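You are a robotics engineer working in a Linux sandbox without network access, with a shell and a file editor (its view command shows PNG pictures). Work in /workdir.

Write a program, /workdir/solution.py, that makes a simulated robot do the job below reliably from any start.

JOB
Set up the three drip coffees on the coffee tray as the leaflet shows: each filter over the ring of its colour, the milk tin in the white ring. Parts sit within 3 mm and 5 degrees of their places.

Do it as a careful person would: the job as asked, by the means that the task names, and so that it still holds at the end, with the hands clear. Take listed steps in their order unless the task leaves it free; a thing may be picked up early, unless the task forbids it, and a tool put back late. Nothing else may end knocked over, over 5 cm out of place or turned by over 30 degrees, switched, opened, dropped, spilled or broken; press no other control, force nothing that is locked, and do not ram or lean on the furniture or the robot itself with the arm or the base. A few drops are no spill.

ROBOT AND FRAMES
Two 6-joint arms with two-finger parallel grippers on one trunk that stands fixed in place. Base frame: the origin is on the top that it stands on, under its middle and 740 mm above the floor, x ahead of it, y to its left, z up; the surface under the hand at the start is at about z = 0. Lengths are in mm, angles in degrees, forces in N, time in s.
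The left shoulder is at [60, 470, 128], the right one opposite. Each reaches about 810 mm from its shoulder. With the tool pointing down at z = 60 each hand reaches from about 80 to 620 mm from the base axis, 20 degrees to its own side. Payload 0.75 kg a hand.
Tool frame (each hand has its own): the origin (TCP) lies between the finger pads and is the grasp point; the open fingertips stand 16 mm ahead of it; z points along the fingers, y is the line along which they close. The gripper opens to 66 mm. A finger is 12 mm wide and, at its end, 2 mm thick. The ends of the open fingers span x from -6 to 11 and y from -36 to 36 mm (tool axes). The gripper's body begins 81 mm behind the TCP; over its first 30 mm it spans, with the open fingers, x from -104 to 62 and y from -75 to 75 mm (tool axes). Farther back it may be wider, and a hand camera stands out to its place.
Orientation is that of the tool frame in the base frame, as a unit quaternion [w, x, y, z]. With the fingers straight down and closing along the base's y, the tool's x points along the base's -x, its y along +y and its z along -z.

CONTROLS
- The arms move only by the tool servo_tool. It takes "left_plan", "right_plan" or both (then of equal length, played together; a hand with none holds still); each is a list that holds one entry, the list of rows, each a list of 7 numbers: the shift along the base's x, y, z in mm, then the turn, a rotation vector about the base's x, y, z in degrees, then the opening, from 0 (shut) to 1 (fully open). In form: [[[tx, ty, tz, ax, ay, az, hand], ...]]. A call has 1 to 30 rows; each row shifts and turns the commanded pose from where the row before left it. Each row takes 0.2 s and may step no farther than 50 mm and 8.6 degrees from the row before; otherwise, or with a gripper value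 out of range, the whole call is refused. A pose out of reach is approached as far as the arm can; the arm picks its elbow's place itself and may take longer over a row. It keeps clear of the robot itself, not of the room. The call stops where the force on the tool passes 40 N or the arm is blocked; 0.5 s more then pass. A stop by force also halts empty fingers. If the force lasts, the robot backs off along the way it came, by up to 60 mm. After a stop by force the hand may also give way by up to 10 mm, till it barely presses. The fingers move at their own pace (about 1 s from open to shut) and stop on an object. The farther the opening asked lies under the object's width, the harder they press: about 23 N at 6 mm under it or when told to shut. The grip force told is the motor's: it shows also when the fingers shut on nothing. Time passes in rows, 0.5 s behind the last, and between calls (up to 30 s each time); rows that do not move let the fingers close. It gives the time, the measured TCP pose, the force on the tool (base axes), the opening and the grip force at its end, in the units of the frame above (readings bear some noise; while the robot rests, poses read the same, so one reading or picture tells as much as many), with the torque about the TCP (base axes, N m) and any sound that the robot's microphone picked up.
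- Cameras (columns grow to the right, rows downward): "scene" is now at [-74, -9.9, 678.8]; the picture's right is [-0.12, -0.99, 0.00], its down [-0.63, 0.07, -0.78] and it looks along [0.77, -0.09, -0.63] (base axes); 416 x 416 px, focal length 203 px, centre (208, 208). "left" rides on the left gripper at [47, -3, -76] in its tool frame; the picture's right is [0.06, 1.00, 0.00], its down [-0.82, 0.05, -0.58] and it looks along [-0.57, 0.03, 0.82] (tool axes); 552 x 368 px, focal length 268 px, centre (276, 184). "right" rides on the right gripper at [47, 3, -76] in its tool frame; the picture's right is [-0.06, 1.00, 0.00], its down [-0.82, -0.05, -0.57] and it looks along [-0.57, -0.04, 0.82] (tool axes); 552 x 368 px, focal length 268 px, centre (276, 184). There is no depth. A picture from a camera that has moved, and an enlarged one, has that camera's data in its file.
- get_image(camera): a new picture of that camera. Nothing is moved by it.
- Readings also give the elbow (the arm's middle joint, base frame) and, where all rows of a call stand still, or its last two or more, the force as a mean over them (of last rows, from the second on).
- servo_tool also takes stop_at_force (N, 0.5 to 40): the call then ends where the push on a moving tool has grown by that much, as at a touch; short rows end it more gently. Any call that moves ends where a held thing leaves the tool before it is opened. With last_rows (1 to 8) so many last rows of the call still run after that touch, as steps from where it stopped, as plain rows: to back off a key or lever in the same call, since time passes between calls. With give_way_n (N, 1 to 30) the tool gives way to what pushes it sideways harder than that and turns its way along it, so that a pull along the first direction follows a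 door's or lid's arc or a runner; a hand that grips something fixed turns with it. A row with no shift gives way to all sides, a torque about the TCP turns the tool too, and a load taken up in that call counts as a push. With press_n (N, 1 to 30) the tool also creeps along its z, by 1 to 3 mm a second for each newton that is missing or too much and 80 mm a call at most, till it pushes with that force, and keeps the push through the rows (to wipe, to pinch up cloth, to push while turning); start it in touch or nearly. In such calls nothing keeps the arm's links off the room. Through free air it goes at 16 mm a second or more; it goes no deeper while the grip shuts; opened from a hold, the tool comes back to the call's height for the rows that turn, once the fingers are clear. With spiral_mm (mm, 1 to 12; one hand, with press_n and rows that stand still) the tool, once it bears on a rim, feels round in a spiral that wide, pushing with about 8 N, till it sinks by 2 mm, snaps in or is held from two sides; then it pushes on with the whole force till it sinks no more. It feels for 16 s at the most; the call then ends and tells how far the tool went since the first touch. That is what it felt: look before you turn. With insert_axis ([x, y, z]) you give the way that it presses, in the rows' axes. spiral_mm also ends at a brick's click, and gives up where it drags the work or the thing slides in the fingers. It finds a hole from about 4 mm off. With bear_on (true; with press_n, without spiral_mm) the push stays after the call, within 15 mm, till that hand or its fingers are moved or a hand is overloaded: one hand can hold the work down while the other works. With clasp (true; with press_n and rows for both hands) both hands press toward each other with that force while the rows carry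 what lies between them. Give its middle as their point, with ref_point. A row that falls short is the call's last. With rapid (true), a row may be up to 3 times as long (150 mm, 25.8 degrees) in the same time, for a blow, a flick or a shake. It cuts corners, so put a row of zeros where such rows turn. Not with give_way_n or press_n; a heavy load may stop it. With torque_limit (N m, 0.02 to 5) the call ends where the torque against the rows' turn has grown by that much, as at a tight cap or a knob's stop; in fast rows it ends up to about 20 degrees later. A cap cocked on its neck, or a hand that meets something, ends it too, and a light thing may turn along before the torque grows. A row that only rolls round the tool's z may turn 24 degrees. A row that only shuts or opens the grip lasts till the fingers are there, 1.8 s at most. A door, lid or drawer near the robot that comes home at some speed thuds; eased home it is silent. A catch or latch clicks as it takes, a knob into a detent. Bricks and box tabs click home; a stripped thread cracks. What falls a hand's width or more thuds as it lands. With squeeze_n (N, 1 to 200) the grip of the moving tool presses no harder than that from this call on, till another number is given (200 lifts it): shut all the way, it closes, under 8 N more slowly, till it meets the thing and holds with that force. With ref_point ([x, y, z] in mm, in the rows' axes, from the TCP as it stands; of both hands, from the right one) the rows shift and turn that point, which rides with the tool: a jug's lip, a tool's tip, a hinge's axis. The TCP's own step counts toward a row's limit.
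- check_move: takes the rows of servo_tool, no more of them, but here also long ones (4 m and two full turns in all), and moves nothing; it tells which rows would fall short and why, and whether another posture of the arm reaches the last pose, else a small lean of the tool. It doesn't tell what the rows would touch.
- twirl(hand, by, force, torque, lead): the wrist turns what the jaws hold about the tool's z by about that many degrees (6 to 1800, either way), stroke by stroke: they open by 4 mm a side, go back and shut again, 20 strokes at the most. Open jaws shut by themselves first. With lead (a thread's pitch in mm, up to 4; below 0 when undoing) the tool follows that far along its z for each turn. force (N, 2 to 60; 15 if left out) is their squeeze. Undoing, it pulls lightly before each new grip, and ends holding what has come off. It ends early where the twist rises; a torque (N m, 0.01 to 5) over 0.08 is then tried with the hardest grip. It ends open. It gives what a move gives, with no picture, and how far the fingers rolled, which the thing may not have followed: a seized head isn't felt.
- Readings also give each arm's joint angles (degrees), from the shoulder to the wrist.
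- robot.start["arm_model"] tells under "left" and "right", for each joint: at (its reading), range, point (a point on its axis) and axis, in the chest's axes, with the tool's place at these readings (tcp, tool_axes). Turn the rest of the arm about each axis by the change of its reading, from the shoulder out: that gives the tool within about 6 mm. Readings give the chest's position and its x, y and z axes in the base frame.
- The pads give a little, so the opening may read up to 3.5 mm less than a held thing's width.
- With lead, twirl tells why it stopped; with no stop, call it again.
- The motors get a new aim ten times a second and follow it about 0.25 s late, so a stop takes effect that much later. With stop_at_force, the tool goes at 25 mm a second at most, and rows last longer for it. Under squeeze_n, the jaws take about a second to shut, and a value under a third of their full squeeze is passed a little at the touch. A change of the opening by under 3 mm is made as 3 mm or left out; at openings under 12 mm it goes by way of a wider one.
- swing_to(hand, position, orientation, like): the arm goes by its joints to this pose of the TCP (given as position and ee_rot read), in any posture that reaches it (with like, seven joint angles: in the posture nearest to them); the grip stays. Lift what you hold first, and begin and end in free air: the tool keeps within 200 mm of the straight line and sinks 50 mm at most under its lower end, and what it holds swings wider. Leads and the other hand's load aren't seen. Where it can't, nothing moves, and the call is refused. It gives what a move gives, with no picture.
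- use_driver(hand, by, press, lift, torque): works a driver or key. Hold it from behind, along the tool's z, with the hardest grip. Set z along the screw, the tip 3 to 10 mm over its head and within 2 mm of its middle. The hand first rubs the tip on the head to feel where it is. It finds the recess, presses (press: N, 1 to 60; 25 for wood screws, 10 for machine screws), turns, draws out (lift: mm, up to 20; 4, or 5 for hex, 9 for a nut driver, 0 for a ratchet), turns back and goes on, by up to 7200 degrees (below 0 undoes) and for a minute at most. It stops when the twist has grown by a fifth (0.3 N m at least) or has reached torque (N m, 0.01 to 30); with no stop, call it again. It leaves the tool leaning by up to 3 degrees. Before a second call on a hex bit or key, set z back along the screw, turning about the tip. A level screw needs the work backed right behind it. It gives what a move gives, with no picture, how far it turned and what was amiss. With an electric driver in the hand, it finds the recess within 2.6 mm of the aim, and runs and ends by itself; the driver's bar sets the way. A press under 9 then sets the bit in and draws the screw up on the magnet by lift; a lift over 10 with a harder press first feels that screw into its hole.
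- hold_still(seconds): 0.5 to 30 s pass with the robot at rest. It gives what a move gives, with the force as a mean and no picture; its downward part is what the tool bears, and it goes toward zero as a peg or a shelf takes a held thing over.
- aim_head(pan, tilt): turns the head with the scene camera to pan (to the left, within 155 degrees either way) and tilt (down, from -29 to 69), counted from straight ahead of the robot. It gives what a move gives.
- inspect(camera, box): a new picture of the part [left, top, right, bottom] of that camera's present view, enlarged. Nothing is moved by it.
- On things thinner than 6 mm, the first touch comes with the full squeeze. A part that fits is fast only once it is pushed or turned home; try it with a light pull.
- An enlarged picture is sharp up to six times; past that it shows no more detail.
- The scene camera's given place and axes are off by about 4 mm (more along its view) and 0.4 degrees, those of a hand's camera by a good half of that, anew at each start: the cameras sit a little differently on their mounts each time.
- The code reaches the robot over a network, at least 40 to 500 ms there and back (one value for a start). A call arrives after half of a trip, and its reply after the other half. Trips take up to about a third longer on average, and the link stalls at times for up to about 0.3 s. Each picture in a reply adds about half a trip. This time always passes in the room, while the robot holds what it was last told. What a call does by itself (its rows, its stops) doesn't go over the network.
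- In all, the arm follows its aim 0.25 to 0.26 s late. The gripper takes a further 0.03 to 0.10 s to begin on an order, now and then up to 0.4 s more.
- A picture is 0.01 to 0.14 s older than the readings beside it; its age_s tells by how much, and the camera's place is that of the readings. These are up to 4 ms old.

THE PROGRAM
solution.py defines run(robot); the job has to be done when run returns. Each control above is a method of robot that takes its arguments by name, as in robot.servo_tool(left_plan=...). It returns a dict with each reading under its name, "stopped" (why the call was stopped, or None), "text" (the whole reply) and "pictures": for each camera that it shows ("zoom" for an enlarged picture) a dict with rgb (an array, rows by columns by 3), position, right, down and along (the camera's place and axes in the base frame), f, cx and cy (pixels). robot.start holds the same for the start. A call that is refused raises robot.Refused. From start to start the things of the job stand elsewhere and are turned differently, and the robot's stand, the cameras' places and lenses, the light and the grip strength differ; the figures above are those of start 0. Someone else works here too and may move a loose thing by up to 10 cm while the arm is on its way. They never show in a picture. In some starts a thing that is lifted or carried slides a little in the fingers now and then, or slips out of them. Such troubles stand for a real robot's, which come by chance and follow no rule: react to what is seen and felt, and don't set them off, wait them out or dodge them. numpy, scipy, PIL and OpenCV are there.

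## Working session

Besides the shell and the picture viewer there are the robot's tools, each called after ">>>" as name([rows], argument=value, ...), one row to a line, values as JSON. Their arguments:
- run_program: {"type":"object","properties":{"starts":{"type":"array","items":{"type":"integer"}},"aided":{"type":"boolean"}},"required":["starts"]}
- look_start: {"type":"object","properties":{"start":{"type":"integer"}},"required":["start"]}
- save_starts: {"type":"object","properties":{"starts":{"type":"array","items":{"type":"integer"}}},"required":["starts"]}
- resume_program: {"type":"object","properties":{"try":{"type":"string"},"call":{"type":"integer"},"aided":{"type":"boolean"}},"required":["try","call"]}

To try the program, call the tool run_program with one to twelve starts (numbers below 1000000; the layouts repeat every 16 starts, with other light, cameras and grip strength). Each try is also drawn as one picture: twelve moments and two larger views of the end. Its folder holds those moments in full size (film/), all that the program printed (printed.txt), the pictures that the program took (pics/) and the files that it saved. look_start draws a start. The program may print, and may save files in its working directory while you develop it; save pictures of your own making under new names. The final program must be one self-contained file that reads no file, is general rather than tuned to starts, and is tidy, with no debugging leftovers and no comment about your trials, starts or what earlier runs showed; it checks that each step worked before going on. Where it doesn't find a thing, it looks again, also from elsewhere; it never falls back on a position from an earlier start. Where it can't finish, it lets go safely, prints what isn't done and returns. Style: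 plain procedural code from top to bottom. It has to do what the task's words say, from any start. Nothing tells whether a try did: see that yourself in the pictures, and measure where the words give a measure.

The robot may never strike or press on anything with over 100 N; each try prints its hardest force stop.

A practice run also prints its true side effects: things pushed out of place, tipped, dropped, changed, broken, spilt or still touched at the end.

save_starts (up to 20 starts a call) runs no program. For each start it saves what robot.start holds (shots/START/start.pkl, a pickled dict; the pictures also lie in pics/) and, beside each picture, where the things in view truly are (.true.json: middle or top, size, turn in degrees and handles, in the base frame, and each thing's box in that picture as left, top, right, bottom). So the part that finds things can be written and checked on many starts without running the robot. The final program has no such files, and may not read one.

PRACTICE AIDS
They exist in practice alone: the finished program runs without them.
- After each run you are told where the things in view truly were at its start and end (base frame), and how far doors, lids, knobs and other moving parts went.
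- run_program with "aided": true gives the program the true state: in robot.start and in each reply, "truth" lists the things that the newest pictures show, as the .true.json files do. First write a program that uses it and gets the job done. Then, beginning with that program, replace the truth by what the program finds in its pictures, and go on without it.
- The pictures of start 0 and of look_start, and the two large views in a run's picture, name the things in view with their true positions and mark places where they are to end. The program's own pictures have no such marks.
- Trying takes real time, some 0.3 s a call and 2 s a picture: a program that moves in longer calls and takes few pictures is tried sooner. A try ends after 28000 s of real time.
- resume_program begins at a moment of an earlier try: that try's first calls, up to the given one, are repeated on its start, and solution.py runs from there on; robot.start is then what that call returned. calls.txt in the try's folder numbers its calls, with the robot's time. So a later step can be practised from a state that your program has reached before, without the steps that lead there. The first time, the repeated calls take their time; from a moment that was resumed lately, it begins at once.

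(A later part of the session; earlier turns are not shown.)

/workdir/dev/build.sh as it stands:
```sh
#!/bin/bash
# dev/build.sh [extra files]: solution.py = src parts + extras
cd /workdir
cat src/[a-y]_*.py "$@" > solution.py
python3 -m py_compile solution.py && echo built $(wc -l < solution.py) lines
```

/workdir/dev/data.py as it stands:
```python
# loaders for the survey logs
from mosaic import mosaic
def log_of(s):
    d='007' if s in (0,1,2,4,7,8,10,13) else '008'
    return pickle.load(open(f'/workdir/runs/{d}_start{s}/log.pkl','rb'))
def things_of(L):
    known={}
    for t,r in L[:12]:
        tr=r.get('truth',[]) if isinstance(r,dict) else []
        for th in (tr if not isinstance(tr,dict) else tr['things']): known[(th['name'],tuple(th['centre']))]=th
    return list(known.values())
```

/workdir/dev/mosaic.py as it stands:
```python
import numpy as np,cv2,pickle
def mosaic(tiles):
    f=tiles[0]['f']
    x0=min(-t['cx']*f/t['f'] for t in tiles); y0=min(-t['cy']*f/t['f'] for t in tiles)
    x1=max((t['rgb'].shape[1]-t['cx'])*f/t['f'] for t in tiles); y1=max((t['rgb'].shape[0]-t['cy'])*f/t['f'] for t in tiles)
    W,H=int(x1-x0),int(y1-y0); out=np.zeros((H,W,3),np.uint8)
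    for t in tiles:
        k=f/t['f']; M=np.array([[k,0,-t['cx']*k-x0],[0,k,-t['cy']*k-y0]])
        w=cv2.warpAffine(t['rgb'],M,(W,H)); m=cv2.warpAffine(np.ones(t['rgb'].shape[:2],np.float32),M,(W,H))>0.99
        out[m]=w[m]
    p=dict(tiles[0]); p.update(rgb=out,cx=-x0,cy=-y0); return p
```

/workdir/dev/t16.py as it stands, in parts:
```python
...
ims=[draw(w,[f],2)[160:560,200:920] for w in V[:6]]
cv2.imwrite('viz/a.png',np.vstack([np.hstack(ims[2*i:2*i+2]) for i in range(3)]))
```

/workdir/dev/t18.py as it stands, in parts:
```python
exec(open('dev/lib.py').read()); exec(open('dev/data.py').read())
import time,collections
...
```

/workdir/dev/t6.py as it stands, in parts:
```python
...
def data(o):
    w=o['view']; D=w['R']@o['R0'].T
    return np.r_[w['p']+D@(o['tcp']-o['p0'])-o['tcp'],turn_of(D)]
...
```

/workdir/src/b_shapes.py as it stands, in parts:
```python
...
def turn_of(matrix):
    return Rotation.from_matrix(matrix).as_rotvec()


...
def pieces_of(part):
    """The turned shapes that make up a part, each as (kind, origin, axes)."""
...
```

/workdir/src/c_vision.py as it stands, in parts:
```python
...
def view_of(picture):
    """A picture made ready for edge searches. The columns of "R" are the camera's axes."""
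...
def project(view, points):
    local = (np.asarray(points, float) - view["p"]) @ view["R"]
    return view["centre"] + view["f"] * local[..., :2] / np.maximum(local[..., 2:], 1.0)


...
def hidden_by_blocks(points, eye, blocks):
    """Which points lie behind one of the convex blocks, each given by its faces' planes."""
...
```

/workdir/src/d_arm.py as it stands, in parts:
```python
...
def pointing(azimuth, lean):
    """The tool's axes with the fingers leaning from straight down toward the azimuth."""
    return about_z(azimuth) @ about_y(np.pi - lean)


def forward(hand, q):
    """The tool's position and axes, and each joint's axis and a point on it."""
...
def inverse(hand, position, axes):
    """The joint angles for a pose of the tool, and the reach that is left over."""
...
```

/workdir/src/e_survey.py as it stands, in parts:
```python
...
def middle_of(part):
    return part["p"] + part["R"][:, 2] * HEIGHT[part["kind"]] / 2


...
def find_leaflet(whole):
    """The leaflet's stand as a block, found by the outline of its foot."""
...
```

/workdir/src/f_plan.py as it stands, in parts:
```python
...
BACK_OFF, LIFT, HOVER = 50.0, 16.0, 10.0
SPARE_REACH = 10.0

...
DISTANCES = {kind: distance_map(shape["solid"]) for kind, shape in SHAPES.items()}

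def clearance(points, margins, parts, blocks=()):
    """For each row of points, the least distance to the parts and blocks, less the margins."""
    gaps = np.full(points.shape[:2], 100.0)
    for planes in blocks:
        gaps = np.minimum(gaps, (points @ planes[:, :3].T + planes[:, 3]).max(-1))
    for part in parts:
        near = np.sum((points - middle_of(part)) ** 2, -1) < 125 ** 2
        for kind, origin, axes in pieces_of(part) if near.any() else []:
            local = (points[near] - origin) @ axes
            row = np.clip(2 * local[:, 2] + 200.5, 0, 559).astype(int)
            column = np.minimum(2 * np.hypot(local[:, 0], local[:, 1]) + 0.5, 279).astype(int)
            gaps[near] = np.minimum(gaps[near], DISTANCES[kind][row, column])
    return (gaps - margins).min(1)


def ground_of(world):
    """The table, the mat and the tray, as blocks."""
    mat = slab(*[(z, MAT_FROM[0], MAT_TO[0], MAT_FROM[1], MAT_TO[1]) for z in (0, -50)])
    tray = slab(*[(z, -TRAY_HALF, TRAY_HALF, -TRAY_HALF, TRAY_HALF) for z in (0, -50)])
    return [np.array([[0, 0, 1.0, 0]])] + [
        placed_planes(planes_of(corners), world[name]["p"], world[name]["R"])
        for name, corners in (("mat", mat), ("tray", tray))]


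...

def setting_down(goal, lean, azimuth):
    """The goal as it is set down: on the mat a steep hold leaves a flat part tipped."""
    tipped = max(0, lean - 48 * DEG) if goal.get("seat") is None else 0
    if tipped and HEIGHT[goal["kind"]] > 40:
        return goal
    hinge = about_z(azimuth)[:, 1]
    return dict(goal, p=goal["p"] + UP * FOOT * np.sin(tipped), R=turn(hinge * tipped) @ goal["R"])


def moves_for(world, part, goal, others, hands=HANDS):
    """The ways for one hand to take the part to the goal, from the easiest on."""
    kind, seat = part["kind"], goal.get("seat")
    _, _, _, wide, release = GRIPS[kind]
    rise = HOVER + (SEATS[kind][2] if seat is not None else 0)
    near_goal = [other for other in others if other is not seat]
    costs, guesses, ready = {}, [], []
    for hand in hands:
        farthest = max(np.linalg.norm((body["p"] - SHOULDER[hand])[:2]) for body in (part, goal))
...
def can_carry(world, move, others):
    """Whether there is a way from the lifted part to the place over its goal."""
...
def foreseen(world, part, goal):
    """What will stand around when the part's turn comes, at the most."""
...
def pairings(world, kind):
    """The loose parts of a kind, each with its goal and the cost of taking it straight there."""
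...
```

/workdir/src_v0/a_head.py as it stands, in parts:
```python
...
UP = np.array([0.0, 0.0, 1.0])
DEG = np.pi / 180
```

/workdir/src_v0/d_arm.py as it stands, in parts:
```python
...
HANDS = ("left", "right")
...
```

```bash
cd /workdir; python3 - <<'EOF'
import re
s=open('src/f_plan.py').read()
old=s[s.index('def clearance('):s.index('def ground_of')]
new='''def clearance(points, margins, parts, blocks=()):
    """For each row of points, the least distance to the parts and blocks, less the margins."""
    shape, points = points.shape[:2], points.reshape(-1, 3)
    margins = np.tile(margins, shape[0])
    gaps = margins + AMPLE_ROOM
    for planes in blocks:
        gaps = np.minimum(gaps, (planes[:, :3] @ points.T + planes[:, 3:]).max(0))
    beyond = np.sum(points ** 2, 1) - (gaps.clip(0) + 52) ** 2
    for part in parts:
        middle = middle_of(part)
        near = np.flatnonzero(beyond + middle @ middle < points @ (2 * middle))
        for kind, origin, axes in pieces_of(part) if len(near) else []:
            local = (points[near] - origin) @ axes
            row = np.clip(2 * local[:, 2] + 200.5, 0, 559).astype(int)
            column = np.minimum(2 * np.hypot(local[:, 0], local[:, 1]) + 0.5, 279).astype(int)
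            gaps[near] = np.minimum(gaps[near], DISTANCES[kind][row, column])
    return (gaps - margins).reshape(shape).min(1)


'''
s=s.replace(old,new).replace('SPARE_REACH = 10.0','SPARE_REACH, AMPLE_ROOM = 10.0, 16.0')
old=s[s.index('def setting_down('):s.index('def moves_for')]
new='''def setting_down(goal, lean, azimuth):
    """The goal as the part is let go. Leaning fingers reach less deep into a chamber."""
    if goal["kind"] == "disc" and goal.get("seat"):
        return dict(goal, p=goal["p"] + UP * np.interp(lean / DEG, [14, 24, 44, 56], [0, 2.5, 9, 13]))
    return goal


'''
s=s.replace(old,new)
open('src/f_plan.py','w').write(s)
EOF
cat > dev/t20.py <<'EOF'
exec(open('dev/t18.py').read().split("s=int(sys")[0])
print(len(FINGER_SKIN),len(GRIPPER_SKIN))
for s in eval(sys.argv[1]):
    W=pickle.load(open(f'/tmp/world{s}.pkl','rb')); W['leaflet']=find_leaflet(W['head']); W['ground']=ground_of(W)
    t0=time.time(); out=[]
    for kind in COUNT:
        for part,goal,cost in pairings(W,kind):
            m=next(moves_for(W,part,goal,foreseen(W,part,goal)),None)
            if cost>8:
                out.append('%s%s(%d,%d)>%s '%(kind[:2],(part['colour'] or '')[:1].upper(),*part['p'][:2],goal['ring'][0])+('INF' if m is None else '%s%.0f c%.0f %s'%(m['hand'][0],m['lean']/DEG,cost,'ok' if can_carry(W,m,foreseen(W,part,goal)+[goal['seat']]) else 'NOROUTE')))
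    print(s,'t%.0f'%(time.time()-t0),'tray %d'%W['tray']['p'][1],' | '.join(out),flush=True)
EOF
export OMP_NUM_THREADS=1; (python3 dev/t20.py 'range(8)' > /tmp/a.txt &  python3 dev/t20.py 'range(8,16)' > /tmp/b.txt; wait); cat /tmp/a.txt /tmp/b.txt
```

```text
168 339
0 t3 tray -11 chG(399,-171)>g r36 c9 ok | chR(398,146)>r l36 c13 ok | di(654,-60)>t INF | liT(589,332)>t l56 c14 ok
1 t4 tray -117 ti(411,149)>w l48 c18 ok | plT(666,-208)>t r44 c8 ok | chR(397,41)>r INF | liT(592,137)>t INF | liR(664,-35)>r INF
2 t3 tray -18 ti(666,254)>w l40 c9 ok | chG(392,-177)>g r32 c11 ok | chR(386,131)>r l36 c11 ok | liT(497,238)>t l56 c14 ok | liR(662,-20)>r INF
3 t4 tray -22 plT(642,-112)>t r36 c9 ok | chG(395,-182)>g INF | liT(499,234)>t l56 c15 ok | liG(638,-426)>g r52 c16 ok | liR(647,19)>r INF
4 t3 tray -66 ti(366,308)>w l36 c9 ok | plT(660,-198)>t r44 c8 ok | chG(392,-225)>g r36 c9 ok | chR(392,92)>r l44 c18 ok | liT(497,190)>t INF | liR(653,109)>r l48 c10 ok
5 t2 tray -18 chR(397,140)>r l40 c12 ok | liT(325,267)>t l56 c17 ok
6 t2 tray -17 chR(381,195)>r l40 c9 ok | liT(495,240)>t l56 c17 ok | liR(672,76)>r l56 c16 ok
7 t2 tray -16 chR(367,184)>r l40 c14 ok | liT(557,329)>t l56 c16 ok | liR(643,161)>r l44 c8 ok
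168 339
8 t3 tray -21 plT(659,-160)>t r44 c9 ok | chR(385,136)>r INF | liT(490,235)>t l64 c27 ok | liR(651,-24)>r INF
9 t2 tray -14 chG(403,-174)>g r32 c9 ok | chR(402,205)>r l36 c8 ok | di(682,-78)>t INF | liT(531,256)>t l56 c15 ok | liR(672,73)>r l64 c19 ok
10 t3 tray -67 ti(597,281)>w l36 c10 ok | chR(395,90)>r l44 c19 ok | di(668,-151)>t r52 c13 ok | liT(499,189)>t INF | liR(651,47)>r l48 c11 ok
11 t4 tray -22 plG(662,-19)>g INF | chG(403,-181)>g r40 c18 NOROUTE | chR(407,137)>r l40 c13 ok | di(486,139)>r l40 c8 ok | liT(598,258)>t l56 c17 ok | liG(611,-379)>g r44 c9 ok
12 t7 tray -16 gl(365,-404)>t r56 c22 NOROUTE | gl(402,-273)>r r44 c14 ok | plT(677,-181)>t r52 c20 NOROUTE | plR(507,-273)>r r40 c12 ok | chT(532,-405)>t r52 c21 NOROUTE | chG(402,-175)>g INF | chR(393,153)>r l36 c11 ok | di(606,-307)>t r44 c20 NOROUTE | liT(672,232)>t l56 c14 ok | liG(631,-403)>g INF | liR(655,38)>r INF
13 t3 tray -67 ti(333,242)>w l36 c11 ok | plT(672,-203)>t r44 c8 ok | plG(670,-35)>g INF | chR(400,92)>r l44 c20 ok | liT(418,201)>t INF | liR(670,110)>r l56 c14 ok
14 t3 tray -28 chG(400,-185)>g r36 c10 ok | chR(405,132)>r l40 c14 ok | di(674,-90)>t INF | liT(512,228)>t l60 c18 ok | liR(656,39)>r l56 c21 ok
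15 t2 tray -18 chG(384,-177)>g r32 c8 ok | chR(384,141)>r l36 c11 ok | liT(576,360)>t l52 c13 NOROUTE | liR(655,62)>r l56 c14 ok
```

```bash
cd /workdir; cat > dev/t21.py <<'EOF'
exec(open('dev/lib.py').read())
ims=[]
for s in range(16):
    W=pickle.load(open(f'/tmp/world{s}.pkl','rb')); v=W['head']; L=find_leaflet(v); v['blocks']=[L]
    im=cv2.resize(v['rgb'][:,:,::-1],None,fx=1.5,fy=1.5); h,w=v['rgb'].shape[:2]
    uu,vv=np.meshgrid(np.arange(w),np.arange(h))
    d=np.c_[(uu.ravel()-v['centre'][0])/v['f'],(vv.ravel()-v['centre'][1])/v['f'],np.ones(h*w)]@v['R'].T
    m=hidden_by_blocks(v['p']+900*d,v['p'],[L,]).reshape(h,w)
    P=v['p']+d*(v['p'][2]/np.maximum(-d[:,2],1e-3))[:,None]
    m=hidden_by_blocks(P,v['p'],[L]).reshape(h,w).astype(np.uint8); m=cv2.resize(m,im.shape[1::-1],interpolation=0)
    cv2.drawContours(im,cv2.findContours(m,cv2.RETR_LIST,cv2.CHAIN_APPROX_NONE)[0],-1,(0,255,0),1)
    im=im[230:520,110:510].copy(); cv2.putText(im,str(s),(5,20),0,.7,(0,255,255),2); ims.append(im)
cv2.imwrite('viz/a.png',np.vstack([np.hstack(ims[4*i:4*i+4]) for i in range(4)]))
EOF
python3 dev/t21.py
```

```text
(no output)
```

View /workdir/viz/a.png

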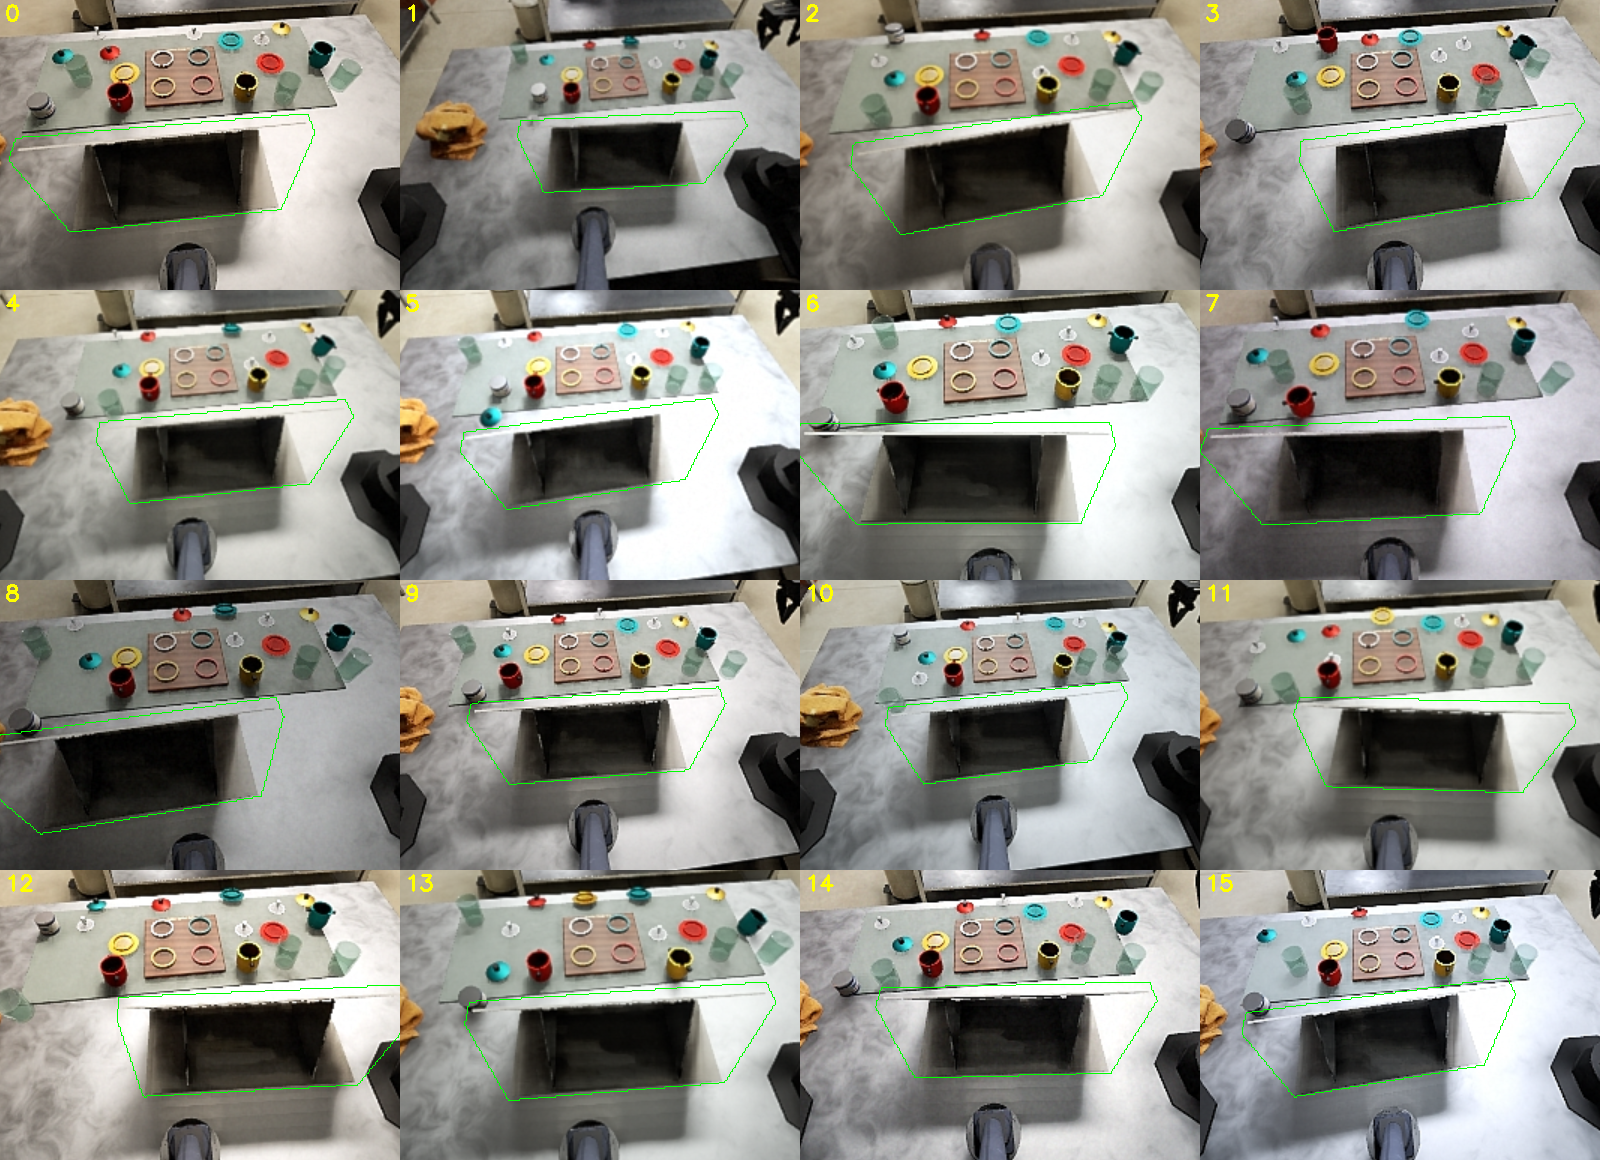

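```bash
cd /workdir; cat > dev/t22.py <<'EOF'
exec(open('dev/lib.py').read()); exec(open('dev/data.py').read())
for s in range(16):
    L=log_of(s); T=[]
    for t,r in L:
        if isinstance(r,dict):
            tr=r.get('truth') or (r.get('r') or {}).get('truth') or []
            T+=[th for th in (tr if not isinstance(tr,dict) else tr['things']) if 'leaf' in th['name'] or 'stand' in th['name']]
    for f in glob.glob(f'shots/{s}/pics/*.true.json'):
        j=json.load(open(f)); T+=[th for th in (j['things'] if isinstance(j,dict) else j) if 'leaf' in th['name'] or 'stand' in th['name']]
    W=pickle.load(open(f'/tmp/world{s}.pkl','rb')); P=find_leaflet(W['head'])
    from scipy.spatial import HalfspaceIntersection as HI
    c=None
    for y in range(-200,200,20):
        if (P@[170,y,50,1]).max()<0: c=np.array([170.,y,50])
    V=HI(P,c).intersections; top=V[V[:,2]>100]; top=np.unique(top.round(),axis=0)
    print(s,top[:,:2].tolist(),T[:1])
EOF
python3 dev/t22.py; ls shots/12/pics runs/008_start12/pics | head -40
```

```text
0 [[128.0, -194.0], [128.0, 236.0], [163.0, -194.0], [163.0, 236.0]] []
1 [[108.0, -304.0], [130.0, 126.0], [143.0, -306.0], [165.0, 124.0]] []
2 [[111.0, 181.0], [145.0, -247.0], [146.0, 184.0], [180.0, -244.0]] []
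3 [[111.0, 115.0], [133.0, -315.0], [146.0, 117.0], [168.0, -313.0]] []
4 [[122.0, -290.0], [122.0, 140.0], [157.0, -290.0], [157.0, 140.0]] []
5 [[105.0, 196.0], [127.0, -234.0], [140.0, 198.0], [162.0, -232.0]] []
6 [[100.0, -179.0], [135.0, -183.0], [145.0, 249.0], [180.0, 245.0]] []
7 [[114.0, -187.0], [136.0, 243.0], [149.0, -189.0], [171.0, 241.0]] []
8 [[102.0, 283.0], [124.0, -147.0], [137.0, 285.0], [159.0, -145.0]] []
9 [[128.0, -240.0], [140.0, 190.0], [163.0, -241.0], [175.0, 189.0]] []
10 [[122.0, 168.0], [134.0, -262.0], [157.0, 169.0], [169.0, -261.0]] []
11 [[98.0, -290.0], [132.0, -295.0], [154.0, 136.0], [188.0, 131.0]] []
12 [[114.0, -343.0], [136.0, 87.0], [149.0, -345.0], [171.0, 85.0]] []
13 [[125.0, -276.0], [137.0, 154.0], [160.0, -277.0], [172.0, 153.0]] []
14 [[117.0, -268.0], [151.0, 160.0], [152.0, -271.0], [186.0, 157.0]] []
15 [[114.0, 211.0], [136.0, -219.0], [149.0, 213.0], [171.0, -217.0]] []
runs/008_start12/pics:
000_left.json
000_left.png
000_right.json
000_right.png
000_scene.json
000_scene.png
006_scene.json
006_scene.png
007_zoom.json
007_zoom.png
008_zoom.json
008_zoom.png
009_zoom.json
009_zoom.png
010_zoom.json
010_zoom.png
011_zoom.json
011_zoom.png
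012_zoom.json
012_zoom.png
013_zoom.json
013_zoom.png
014_zoom.json
014_zoom.png
015_zoom.json
015_zoom.png
016_zoom.json
016_zoom.png
018_right.json
018_right.png
040_right.json
040_right.png
042_right.json
042_right.png
064_right.json
064_right.png
068_left.json
068_left.png
089_left.json
```

```bash
cd /workdir; cat > dev/e_arm.py <<'EOF'
import pickle
def quat(R):
    x,y,z,w=Rotation.from_matrix(R).as_quat(); return [float(w),float(x),float(y),float(z)]
def mat(q): return Rotation.from_quat([q[1],q[2],q[3],q[0]]).as_matrix()
LOG=[]
def log(tag,r):
    LOG.append((tag,r)); return r
def run(robot):
    robot.servo_tool(left_plan=[[[0,0,20,0,0,0,1]]*2],right_plan=[[[0,0,20,0,0,0,1]]*2])
    for h in HANDS: r=robot.swing_to(hand=h,position=list(HOME[h]),orientation=quat(pointing(0,0)))
    def sw(h,p,az,lean):
        r=robot.swing_to(hand=h,position=p,orientation=quat(pointing(az*DEG,lean*DEG))); print(h,p,r['stopped'],r[h+'_position'],r[h+'_ee_rot'],r[h+'_ft_force']); return r
    def head(pan,tilt,boxes):
        r=robot.aim_head(pan=pan,tilt=tilt); log('state',r)
        log('pic',robot.get_image(camera='scene'))
        for b in boxes: log('pic',robot.inspect(camera='scene',box=b))
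    sw('right',[420,-470,300],0,0)
    head(-55,45,[[108,108,308,308]])
    # left hand looks at the leaflet and the right arm from the front
    sw('left',[520,120,330],-125,80); log('state',robot.hold_still(seconds=0.5)); log('pic',robot.get_image(camera='left'))
    sw('left',[300,330,250],-100,80); log('state',robot.hold_still(seconds=0.5)); log('pic',robot.get_image(camera='left'))
    sw('right',[500,-170,260],34,30)
    head(-55,45,[[108,108,308,308]]); log('pic',robot.get_image(camera='left'))
    sw('right',[430,-68,230],47,28)
    head(-55,45,[[108,108,308,308]]); log('pic',robot.get_image(camera='left'))
    pickle.dump(LOG,open('log.pkl','wb'))
EOF
dev/build.sh dev/e_arm.py
```

```text
built 1182 lines
```

>>> run_program(starts=[12], aided=true)

```text
start 12: the program crashed; ended at 7 s after 8 calls; force stops 0; side effects: none; picture: runs/009_start12/film.png
truly, at the start (base frame, mm): coffee tray middle [482.0, -20.0, 21.0], turned 90.0 degrees; small drip glass middle [360.0, -408.0, 48.0], turned -169.0 degrees; red drip plate middle [502.0, -277.0, 17.0], turned 90.0 degrees; red filter chamber middle [390.0, 150.0, 39.0], turned 16.0 degrees; coffee press disc middle [523.0, -196.0, 24.0], turned -100.0 degrees; red filter lid middle [651.0, 34.0, 23.0], turned 22.0 degrees; small drip glass middle [397.0, -277.0, 48.0], turned 90.0 degrees; gold drip plate middle [502.0, 139.0, 17.0], turned 90.0 degrees; gold filter chamber middle [397.0, -179.0, 39.0], turned 180.0 degrees; coffee press disc middle [601.0, -312.0, 24.0], turned -114.0 degrees; gold filter lid middle [625.0, -408.0, 23.0], turned -39.0 degrees; small drip glass middle [313.0, 360.0, 44.0], turned 93.0 degrees; teal drip plate middle [674.0, -186.0, 14.0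], turned -119.0 degrees; teal filter chamber middle [527.0, -409.0, 39.0], turned -104.0 degrees; coffee press disc middle [590.0, 252.0, 24.0], turned -169.0 degrees; teal filter lid middle [674.0, 228.0, 20.0], turned -76.0 degrees
truly, at the end (base frame, mm): coffee tray middle [482.0, -20.0, 21.0], turned 90.0 degrees; small drip glass middle [360.0, -408.0, 48.0], turned -169.0 degrees; red drip plate middle [502.0, -277.0, 17.0], turned 90.0 degrees; red filter chamber middle [390.0, 150.0, 39.0], turned 16.0 degrees; coffee press disc middle [523.0, -196.0, 24.0], turned -100.0 degrees; red filter lid middle [651.0, 34.0, 23.0], turned 22.0 degrees; small drip glass middle [397.0, -277.0, 48.0], turned 90.0 degrees; gold drip plate middle [502.0, 139.0, 17.0], turned 90.0 degrees; gold filter chamber middle [397.0, -179.0, 39.0], turned 180.0 degrees; coffee press disc middle [601.0, -312.0, 24.0], turned -114.0 degrees; gold filter lid middle [625.0, -408.0, 23.0], turned -39.0 degrees; small drip glass middle [313.0, 360.0, 44.0], turned 93.0 degrees; teal drip plate middle [674.0, -186.0, 14.0], turned -119.0 degrees; teal filter chamber middle [527.0, -409.0, 39.0], turned -104.0 degrees; coffee press disc middle [590.0, 252.0, 24.0], turned -169.0 degrees; teal filter lid middle [674.0, 228.0, 20.0], turned -76.0 degrees
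right [420, -470, 300] None [417.8, -471.7, 292.8] [-0.012, -0.002, 1.0, 0.0] [-3.8, -0.5, -2.7]
Traceback (most recent call last):
  File "solution.py", line 1176, in run
    sw('left',[520,120,330],-125,80); log('state',robot.hold_still(seconds=0.5)); log('pic',robot.get_image(camera='left'))
    ~~^^^^^^^^^^^^^^^^^^^^^^^^^^^^^^
  File "solution.py", line 1168, in sw
    r=robot.swing_to(hand=h,position=p,orientation=quat(pointing(az*DEG,lean*DEG))); print(h,p,r['stopped'],r[h+'_position'],r[h+'_ee_rot'],r[h+'_ft_force']); return r
Refused: it found no way there; nothing moved
```

```bash
cd /workdir; python3 - <<'EOF'
exec(open('dev/lib.py').read())
for p,az,l in (([480,100,300],-120,45),([450,150,300],-115,40),([250,200,330],-95,45),([230,250,360],-95,40)):
    pose=(np.array(p,float),pointing(az*DEG,l*DEG)); q,r=inverse('left',*pose); print(p,(q/DEG).round(),r)
EOF
sed -i "s/sw('left',\[520,120,330\],-125,80)/sw('left',[450,150,300],-115,40)/; s/sw('left',\[300,330,250\],-100,80)/sw('left',[250,200,330],-95,45)/" dev/e_arm.py; dev/build.sh dev/e_arm.py
```

```text
[480, 100, 300] [-27.  49.  11. -50. 113.  70.] -26.714749185193
[450, 150, 300] [-25.  31.  40. -42. 105.  78.] 18.961113288626052
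[250, 200, 330] [-33. -22. 104. -40.  77.  64.] 186.99743891679418
[230, 250, 360] [-27. -27.  99. -37.  90.  62.] 170.49915790897364
built 1182 lines
```

>>> run_program(starts=[12])

```text
start 12: the program ran to its end; ended at 18 s after 23 calls; force stops 0; side effects: none; picture: runs/010_start12/film.png
truly, at the start (base frame, mm): coffee tray middle [482.0, -20.0, 21.0], turned 90.0 degrees; small drip glass middle [360.0, -408.0, 48.0], turned -169.0 degrees; red drip plate middle [502.0, -277.0, 17.0], turned 90.0 degrees; red filter chamber middle [390.0, 150.0, 39.0], turned 16.0 degrees; coffee press disc middle [523.0, -196.0, 24.0], turned -100.0 degrees; red filter lid middle [651.0, 34.0, 23.0], turned 22.0 degrees; small drip glass middle [397.0, -277.0, 48.0], turned 90.0 degrees; gold drip plate middle [502.0, 139.0, 17.0], turned 90.0 degrees; gold filter chamber middle [397.0, -179.0, 39.0], turned 180.0 degrees; coffee press disc middle [601.0, -312.0, 24.0], turned -114.0 degrees; gold filter lid middle [625.0, -408.0, 23.0], turned -39.0 degrees; small drip glass middle [313.0, 360.0, 44.0], turned 93.0 degrees; teal drip plate middle [674.0, -186.0, 14.0], turned -119.0 degrees; teal filter chamber middle [527.0, -409.0, 39.0], turned -104.0 degrees; coffee press disc middle [590.0, 252.0, 24.0], turned -169.0 degrees; teal filter lid middle [674.0, 228.0, 20.0], turned -76.0 degrees
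truly, at the end (base frame, mm): coffee tray middle [482.0, -20.0, 21.0], turned 90.0 degrees; small drip glass middle [360.0, -408.0, 48.0], turned -169.0 degrees; red drip plate middle [502.0, -277.0, 17.0], turned 90.0 degrees; red filter chamber middle [390.0, 150.0, 39.0], turned 16.0 degrees; coffee press disc middle [523.0, -196.0, 24.0], turned -100.0 degrees; red filter lid middle [651.0, 34.0, 23.0], turned 22.0 degrees; small drip glass middle [397.0, -277.0, 48.0], turned 90.0 degrees; gold drip plate middle [502.0, 139.0, 17.0], turned 90.0 degrees; gold filter chamber middle [397.0, -179.0, 39.0], turned 180.0 degrees; coffee press disc middle [601.0, -312.0, 24.0], turned -114.0 degrees; gold filter lid middle [625.0, -408.0, 23.0], turned -39.0 degrees; small drip glass middle [313.0, 360.0, 44.0], turned 93.0 degrees; teal drip plate middle [674.0, -186.0, 14.0], turned -119.0 degrees; teal filter chamber middle [527.0, -409.0, 39.0], turned -104.0 degrees; coffee press disc middle [590.0, 252.0, 24.0], turned -169.0 degrees; teal filter lid middle [674.0, 228.0, 20.0], turned -76.0 degrees
right [420, -470, 300] None [417.5, -471.5, 292.8] [-0.013, -0.002, 1.0, 0.0] [-3.8, -0.4, -2.7]
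left [450, 150, 300] None [451.7, 152.6, 289.3] [0.171, 0.788, 0.516, -0.29] [-6.4, 2.6, -2.7]
left [250, 200, 330] None [253.6, 200.5, 324.3] [0.251, 0.682, 0.626, -0.283] [3.5, -0.3, 1.7]
right [500, -170, 260] None [497.4, -172.5, 247.2] [0.23, -0.284, 0.928, 0.071] [-3.1, -3.3, -1.3]
right [430, -68, 230] None [426.1, -69.1, 218.1] [0.209, -0.391, 0.892, 0.09] [-2.3, -4.0, -1.3]
```

```bash
cd /workdir; cat > dev/t23.py <<'EOF'
exec(open('dev/lib.py').read())
L=pickle.load(open('runs/010_start12/log.pkl','rb')); W=pickle.load(open('/tmp/world12.pkl','rb')); P=find_leaflet(W['head'])
from scipy.spatial import HalfspaceIntersection as HI
V=np.unique(HI(P,np.array([170.,-100,50])).intersections.round(),axis=0)
ims=[]
for t,r in L:
    if t=='state': st=r; continue
    k,p=list(r['pictures'].items())[0]
    if k=='scene': continue
    v=view_of(p); im=v['rgb'][:,:,::-1].copy()
    sc=640/im.shape[1]; im=cv2.resize(im,None,fx=sc,fy=sc)
    def line(a,b,c):
        Q=np.linspace(a,b,30); Q=Q[(Q-v['p'])@v['R'][:,2]>20]
        if len(Q)>1: cv2.polylines(im,[np.int32(project(v,Q)*sc)],False,c,1)
    for a in V:
        for b in V:
            if np.sum(abs(P@np.r_[a,1])+abs(P@np.r_[b,1])<3)>=2: line(a,b,(0,255,0))
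    q=inverse('right',np.array(st['right_position']),mat(st['right_ee_rot']))[0]; pts=forward('right',q)[3]
    line(pts[1],pts[2],(255,0,255)); line(pts[2],pts[3],(255,0,255))
    ims.append(cv2.copyMakeBorder(im,0,640-im.shape[0],0,0,0))
ims+=[ims[0]*0]*(-len(ims)%3)
cv2.imwrite('viz/a.png',np.vstack([np.hstack(ims[i:i+3]) for i in range(0,len(ims),3)]))
EOF
python3 dev/t23.py
```

```text
(no output)
```

View /workdir/viz/a.png

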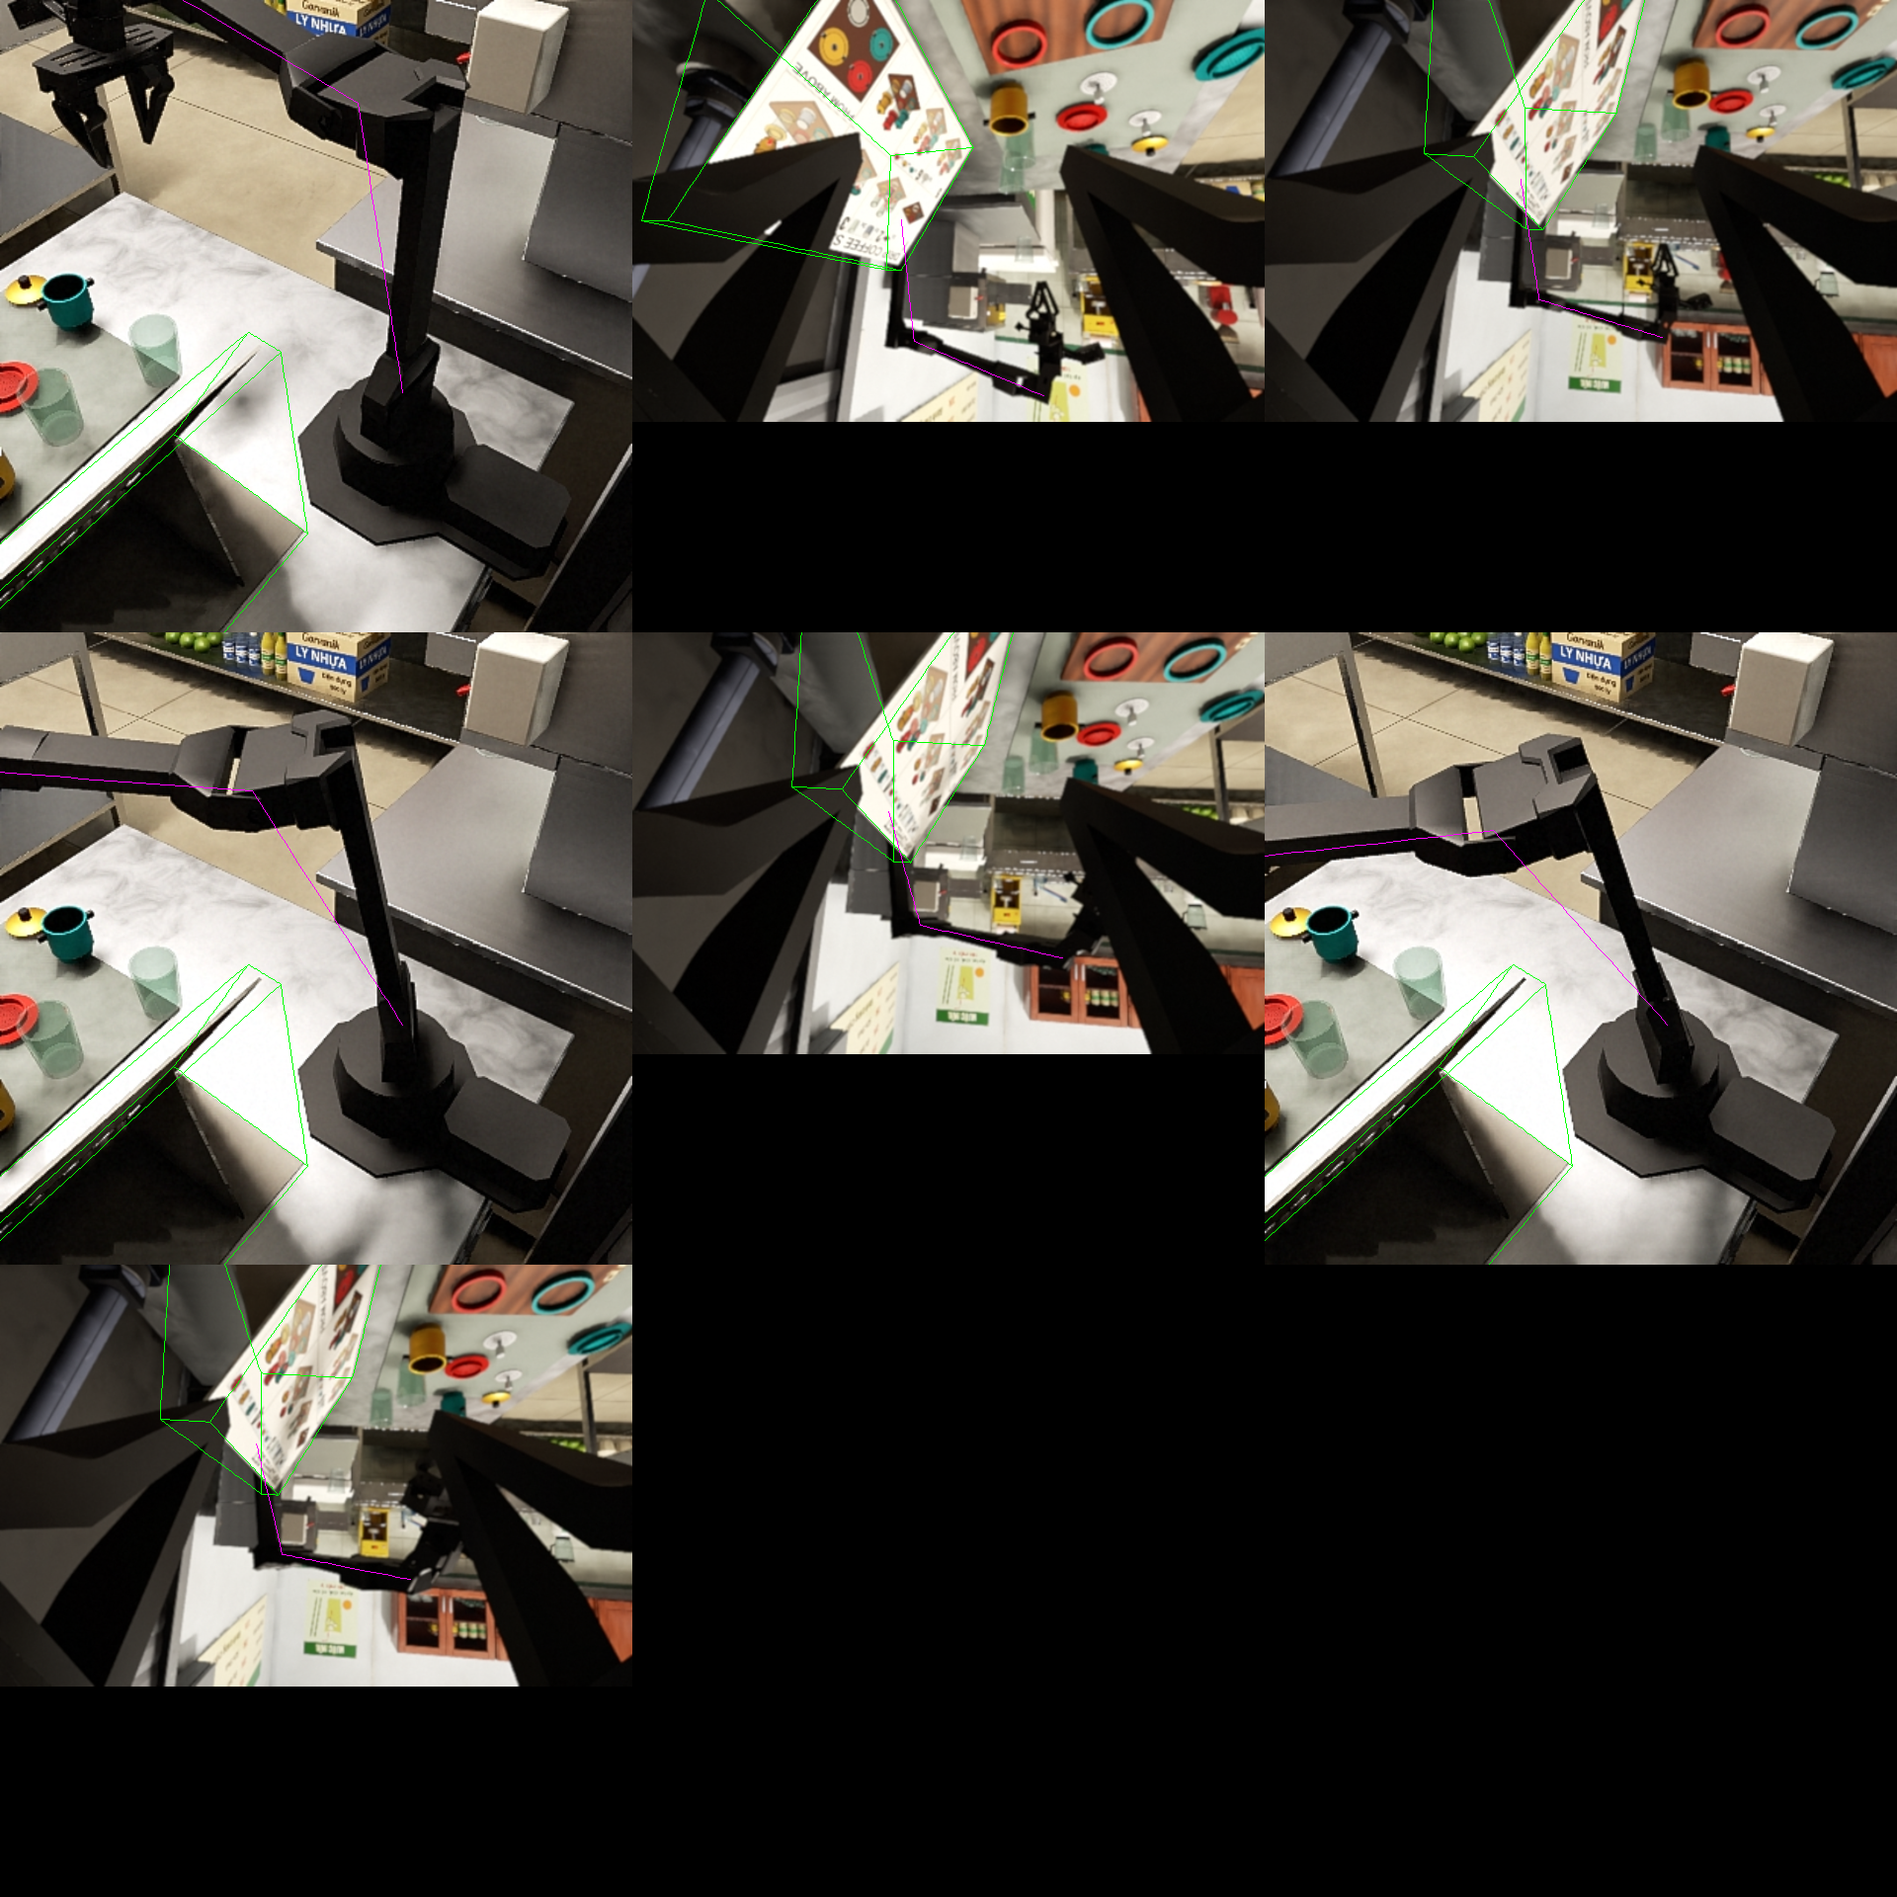

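```bash
cd /workdir; cat > dev/e_arm2.py <<'EOF'
import pickle
def quat(R):
    x,y,z,w=Rotation.from_matrix(R).as_quat(); return [float(w),float(x),float(y),float(z)]
def mat(q): return Rotation.from_quat([q[1],q[2],q[3],q[0]]).as_matrix()
def run(robot):
    robot.servo_tool(left_plan=[[[0,0,20,0,0,0,1]]*2],right_plan=[[[0,0,20,0,0,0,1]]*2])
    for h in HANDS: r=robot.swing_to(hand=h,position=list(HOME[h]),orientation=quat(pointing(0,0)))
    h='right'; cmd=[HOME[h].copy(),pointing(0,0)]
    def go(q0,q1,n):
        qt=np.array([q0,q1,85-q1,0,45,0])*DEG; rows=[]
        for q in np.linspace(inverse(h,*cmd)[0],qt,n+1)[1:]:
            P,R=forward(h,q)[:2]; rows.append([*map(float,P-cmd[0]),*map(float,turn_of(R@cmd[1].T)/DEG),1]); cmd[:]=P,R
        r=robot.servo_tool(right_plan=[rows]); q=inverse(h,np.array(r[h+'_position']),mat(r[h+'_ee_rot']))[0]
        print(q0,q1,((qt-q)/DEG).round(1)[:3],r[h+'_ft_force'],r['stopped']); return (qt-q)/DEG
    go(56,15,25)
    for q1 in range(22,50,2):
        if go(56,q1,4)[1]>1: break
    go(56,15,10); go(25,15,12); go(25,38,10)
    for q0 in range(30,60,2):
        if go(q0,38,4)[0]>1.5: break
    go(25,38,10)
EOF
dev/build.sh dev/e_arm2.py
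```

```text
built 1177 lines
```

>>> run_program(starts=[12])

```text
start 12: the program ran to its end; ended at 60 s after 37 calls; force stops 0; side effects: none; picture: runs/011_start12/film.png
truly, at the start (base frame, mm): coffee tray middle [482.0, -20.0, 21.0], turned 90.0 degrees; small drip glass middle [360.0, -408.0, 48.0], turned -169.0 degrees; red drip plate middle [502.0, -277.0, 17.0], turned 90.0 degrees; red filter chamber middle [390.0, 150.0, 39.0], turned 16.0 degrees; coffee press disc middle [523.0, -196.0, 24.0], turned -100.0 degrees; red filter lid middle [651.0, 34.0, 23.0], turned 22.0 degrees; small drip glass middle [397.0, -277.0, 48.0], turned 90.0 degrees; gold drip plate middle [502.0, 139.0, 17.0], turned 90.0 degrees; gold filter chamber middle [397.0, -179.0, 39.0], turned 180.0 degrees; coffee press disc middle [601.0, -312.0, 24.0], turned -114.0 degrees; gold filter lid middle [625.0, -408.0, 23.0], turned -39.0 degrees; small drip glass middle [313.0, 360.0, 44.0], turned 93.0 degrees; teal drip plate middle [674.0, -186.0, 14.0], turned -119.0 degrees; teal filter chamber middle [527.0, -409.0, 39.0], turned -104.0 degrees; coffee press disc middle [590.0, 252.0, 24.0], turned -169.0 degrees; teal filter lid middle [674.0, 228.0, 20.0], turned -76.0 degrees
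truly, at the end (base frame, mm): coffee tray middle [482.0, -20.0, 21.0], turned 90.0 degrees; small drip glass middle [360.0, -408.0, 48.0], turned -169.0 degrees; red drip plate middle [502.0, -277.0, 17.0], turned 90.0 degrees; red filter chamber middle [390.0, 150.0, 39.0], turned 16.0 degrees; coffee press disc middle [523.0, -196.0, 24.0], turned -100.0 degrees; red filter lid middle [651.0, 34.0, 23.0], turned 22.0 degrees; small drip glass middle [397.0, -277.0, 48.0], turned 90.0 degrees; gold drip plate middle [502.0, 139.0, 17.0], turned 90.0 degrees; gold filter chamber middle [397.0, -179.0, 39.0], turned 180.0 degrees; coffee press disc middle [601.0, -312.0, 24.0], turned -114.0 degrees; gold filter lid middle [625.0, -408.0, 23.0], turned -39.0 degrees; small drip glass middle [313.0, 360.0, 44.0], turned 93.0 degrees; teal drip plate middle [674.0, -186.0, 14.0], turned -119.0 degrees; teal filter chamber middle [527.0, -409.0, 39.0], turned -104.0 degrees; coffee press disc middle [590.0, 252.0, 24.0], turned -169.0 degrees; teal filter lid middle [674.0, 228.0, 20.0], turned -76.0 degrees
56 15 [ 0.1 -0.4 -1.2] [-2.1, -3.1, -1.9] None
56 22 [ 0.1 -0.5 -1.2] [-3.3, -3.7, -1.6] None
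56 24 [ 0.1 -0.4 -1.2] [-3.5, -5.0, -1.6] None
56 26 [ 0.1 -0.5 -1. ] [-2.9, -5.3, -2.3] None
56 28 [ 0.1 -0.6 -0.9] [-3.7, -4.2, -0.8] None
56 30 [ 0.1 -0.5 -1.2] [-2.8, -4.7, -1.7] None
56 32 [ 0.1 -0.4 -1.3] [-4.3, -4.6, -2.4] None
56 34 [ 0.1 -0.5 -1.3] [-4.4, -5.6, -1.5] None
56 36 [ 0.1 -0.4 -1.5] [-4.1, -5.2, -1.9] None
56 38 [ 0.1 -0.6 -1. ] [-4.7, -5.7, -1.6] None
56 40 [ 0.1 -0.4 -1.4] [-3.9, -6.1, -1.9] None
56 42 [ 0.1 -0.7 -1. ] [-4.3, -6.4, -1.6] None
56 44 [ 0.1 -0.5 -1.4] [-4.7, -5.9, -1.1] None
56 46 [ 0.1 -0.4 -1.4] [-4.3, -6.1, -0.7] None
56 48 [ 0.1 -0.5 -1.3] [-3.8, -6.3, -0.7] None
56 15 [ 0.1 -1.8 -0.2] [3.0, 4.1, 1.0] None
25 15 [-0.  -1.5 -0.7] [4.9, 1.6, 1.7] None
25 38 [ 0.1 -0.7 -0.9] [-6.7, -2.9, -1.5] None
30 38 [ 0.2 -0.9 -0.5] [-4.1, -2.8, -1.3] None
32 38 [ 0.2 -0.9 -0.6] [-4.2, -2.3, -0.6] None
34 38 [ 0.4 -1.  -0.4] [-1.0, -1.9, 0.3] None
36 38 [ 0.3 -1.1 -0.3] [-2.4, -1.9, -0.9] None
38 38 [ 0.3 -0.9 -0.7] [1.4, 0.8, 1.6] None
40 38 [ 0.2 -1.  -0.4] [-3.6, -2.9, -1.3] None
42 38 [ 0.1 -1.  -0.5] [-3.2, -3.4, -1.4] None
44 38 [ 0.1 -1.  -0.7] [-1.9, -1.3, -1.0] None
46 38 [ 0.2 -1.  -0.8] [-0.3, 0.0, 0.8] None
48 38 [ 0.1 -1.  -0.7] [0.2, 0.3, 0.5] None
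50 38 [ 0.1 -1.  -0.9] [-0.8, -1.0, 0.2] None
52 38 [ 0.1 -1.1 -0.5] [-3.4, -4.7, -1.8] None
54 38 [ 0.1 -1.  -0.3] [-0.4, -0.2, 0.9] None
56 38 [ 0.2 -0.9 -0.6] [1.2, 1.9, 1.3] None
58 38 [ 0.2 -1.  -0.3] [-1.6, -4.1, 0.3] None
25 38 [-0.1 -1.2  0. ] [-5.1, -1.4, -0.2] None
```

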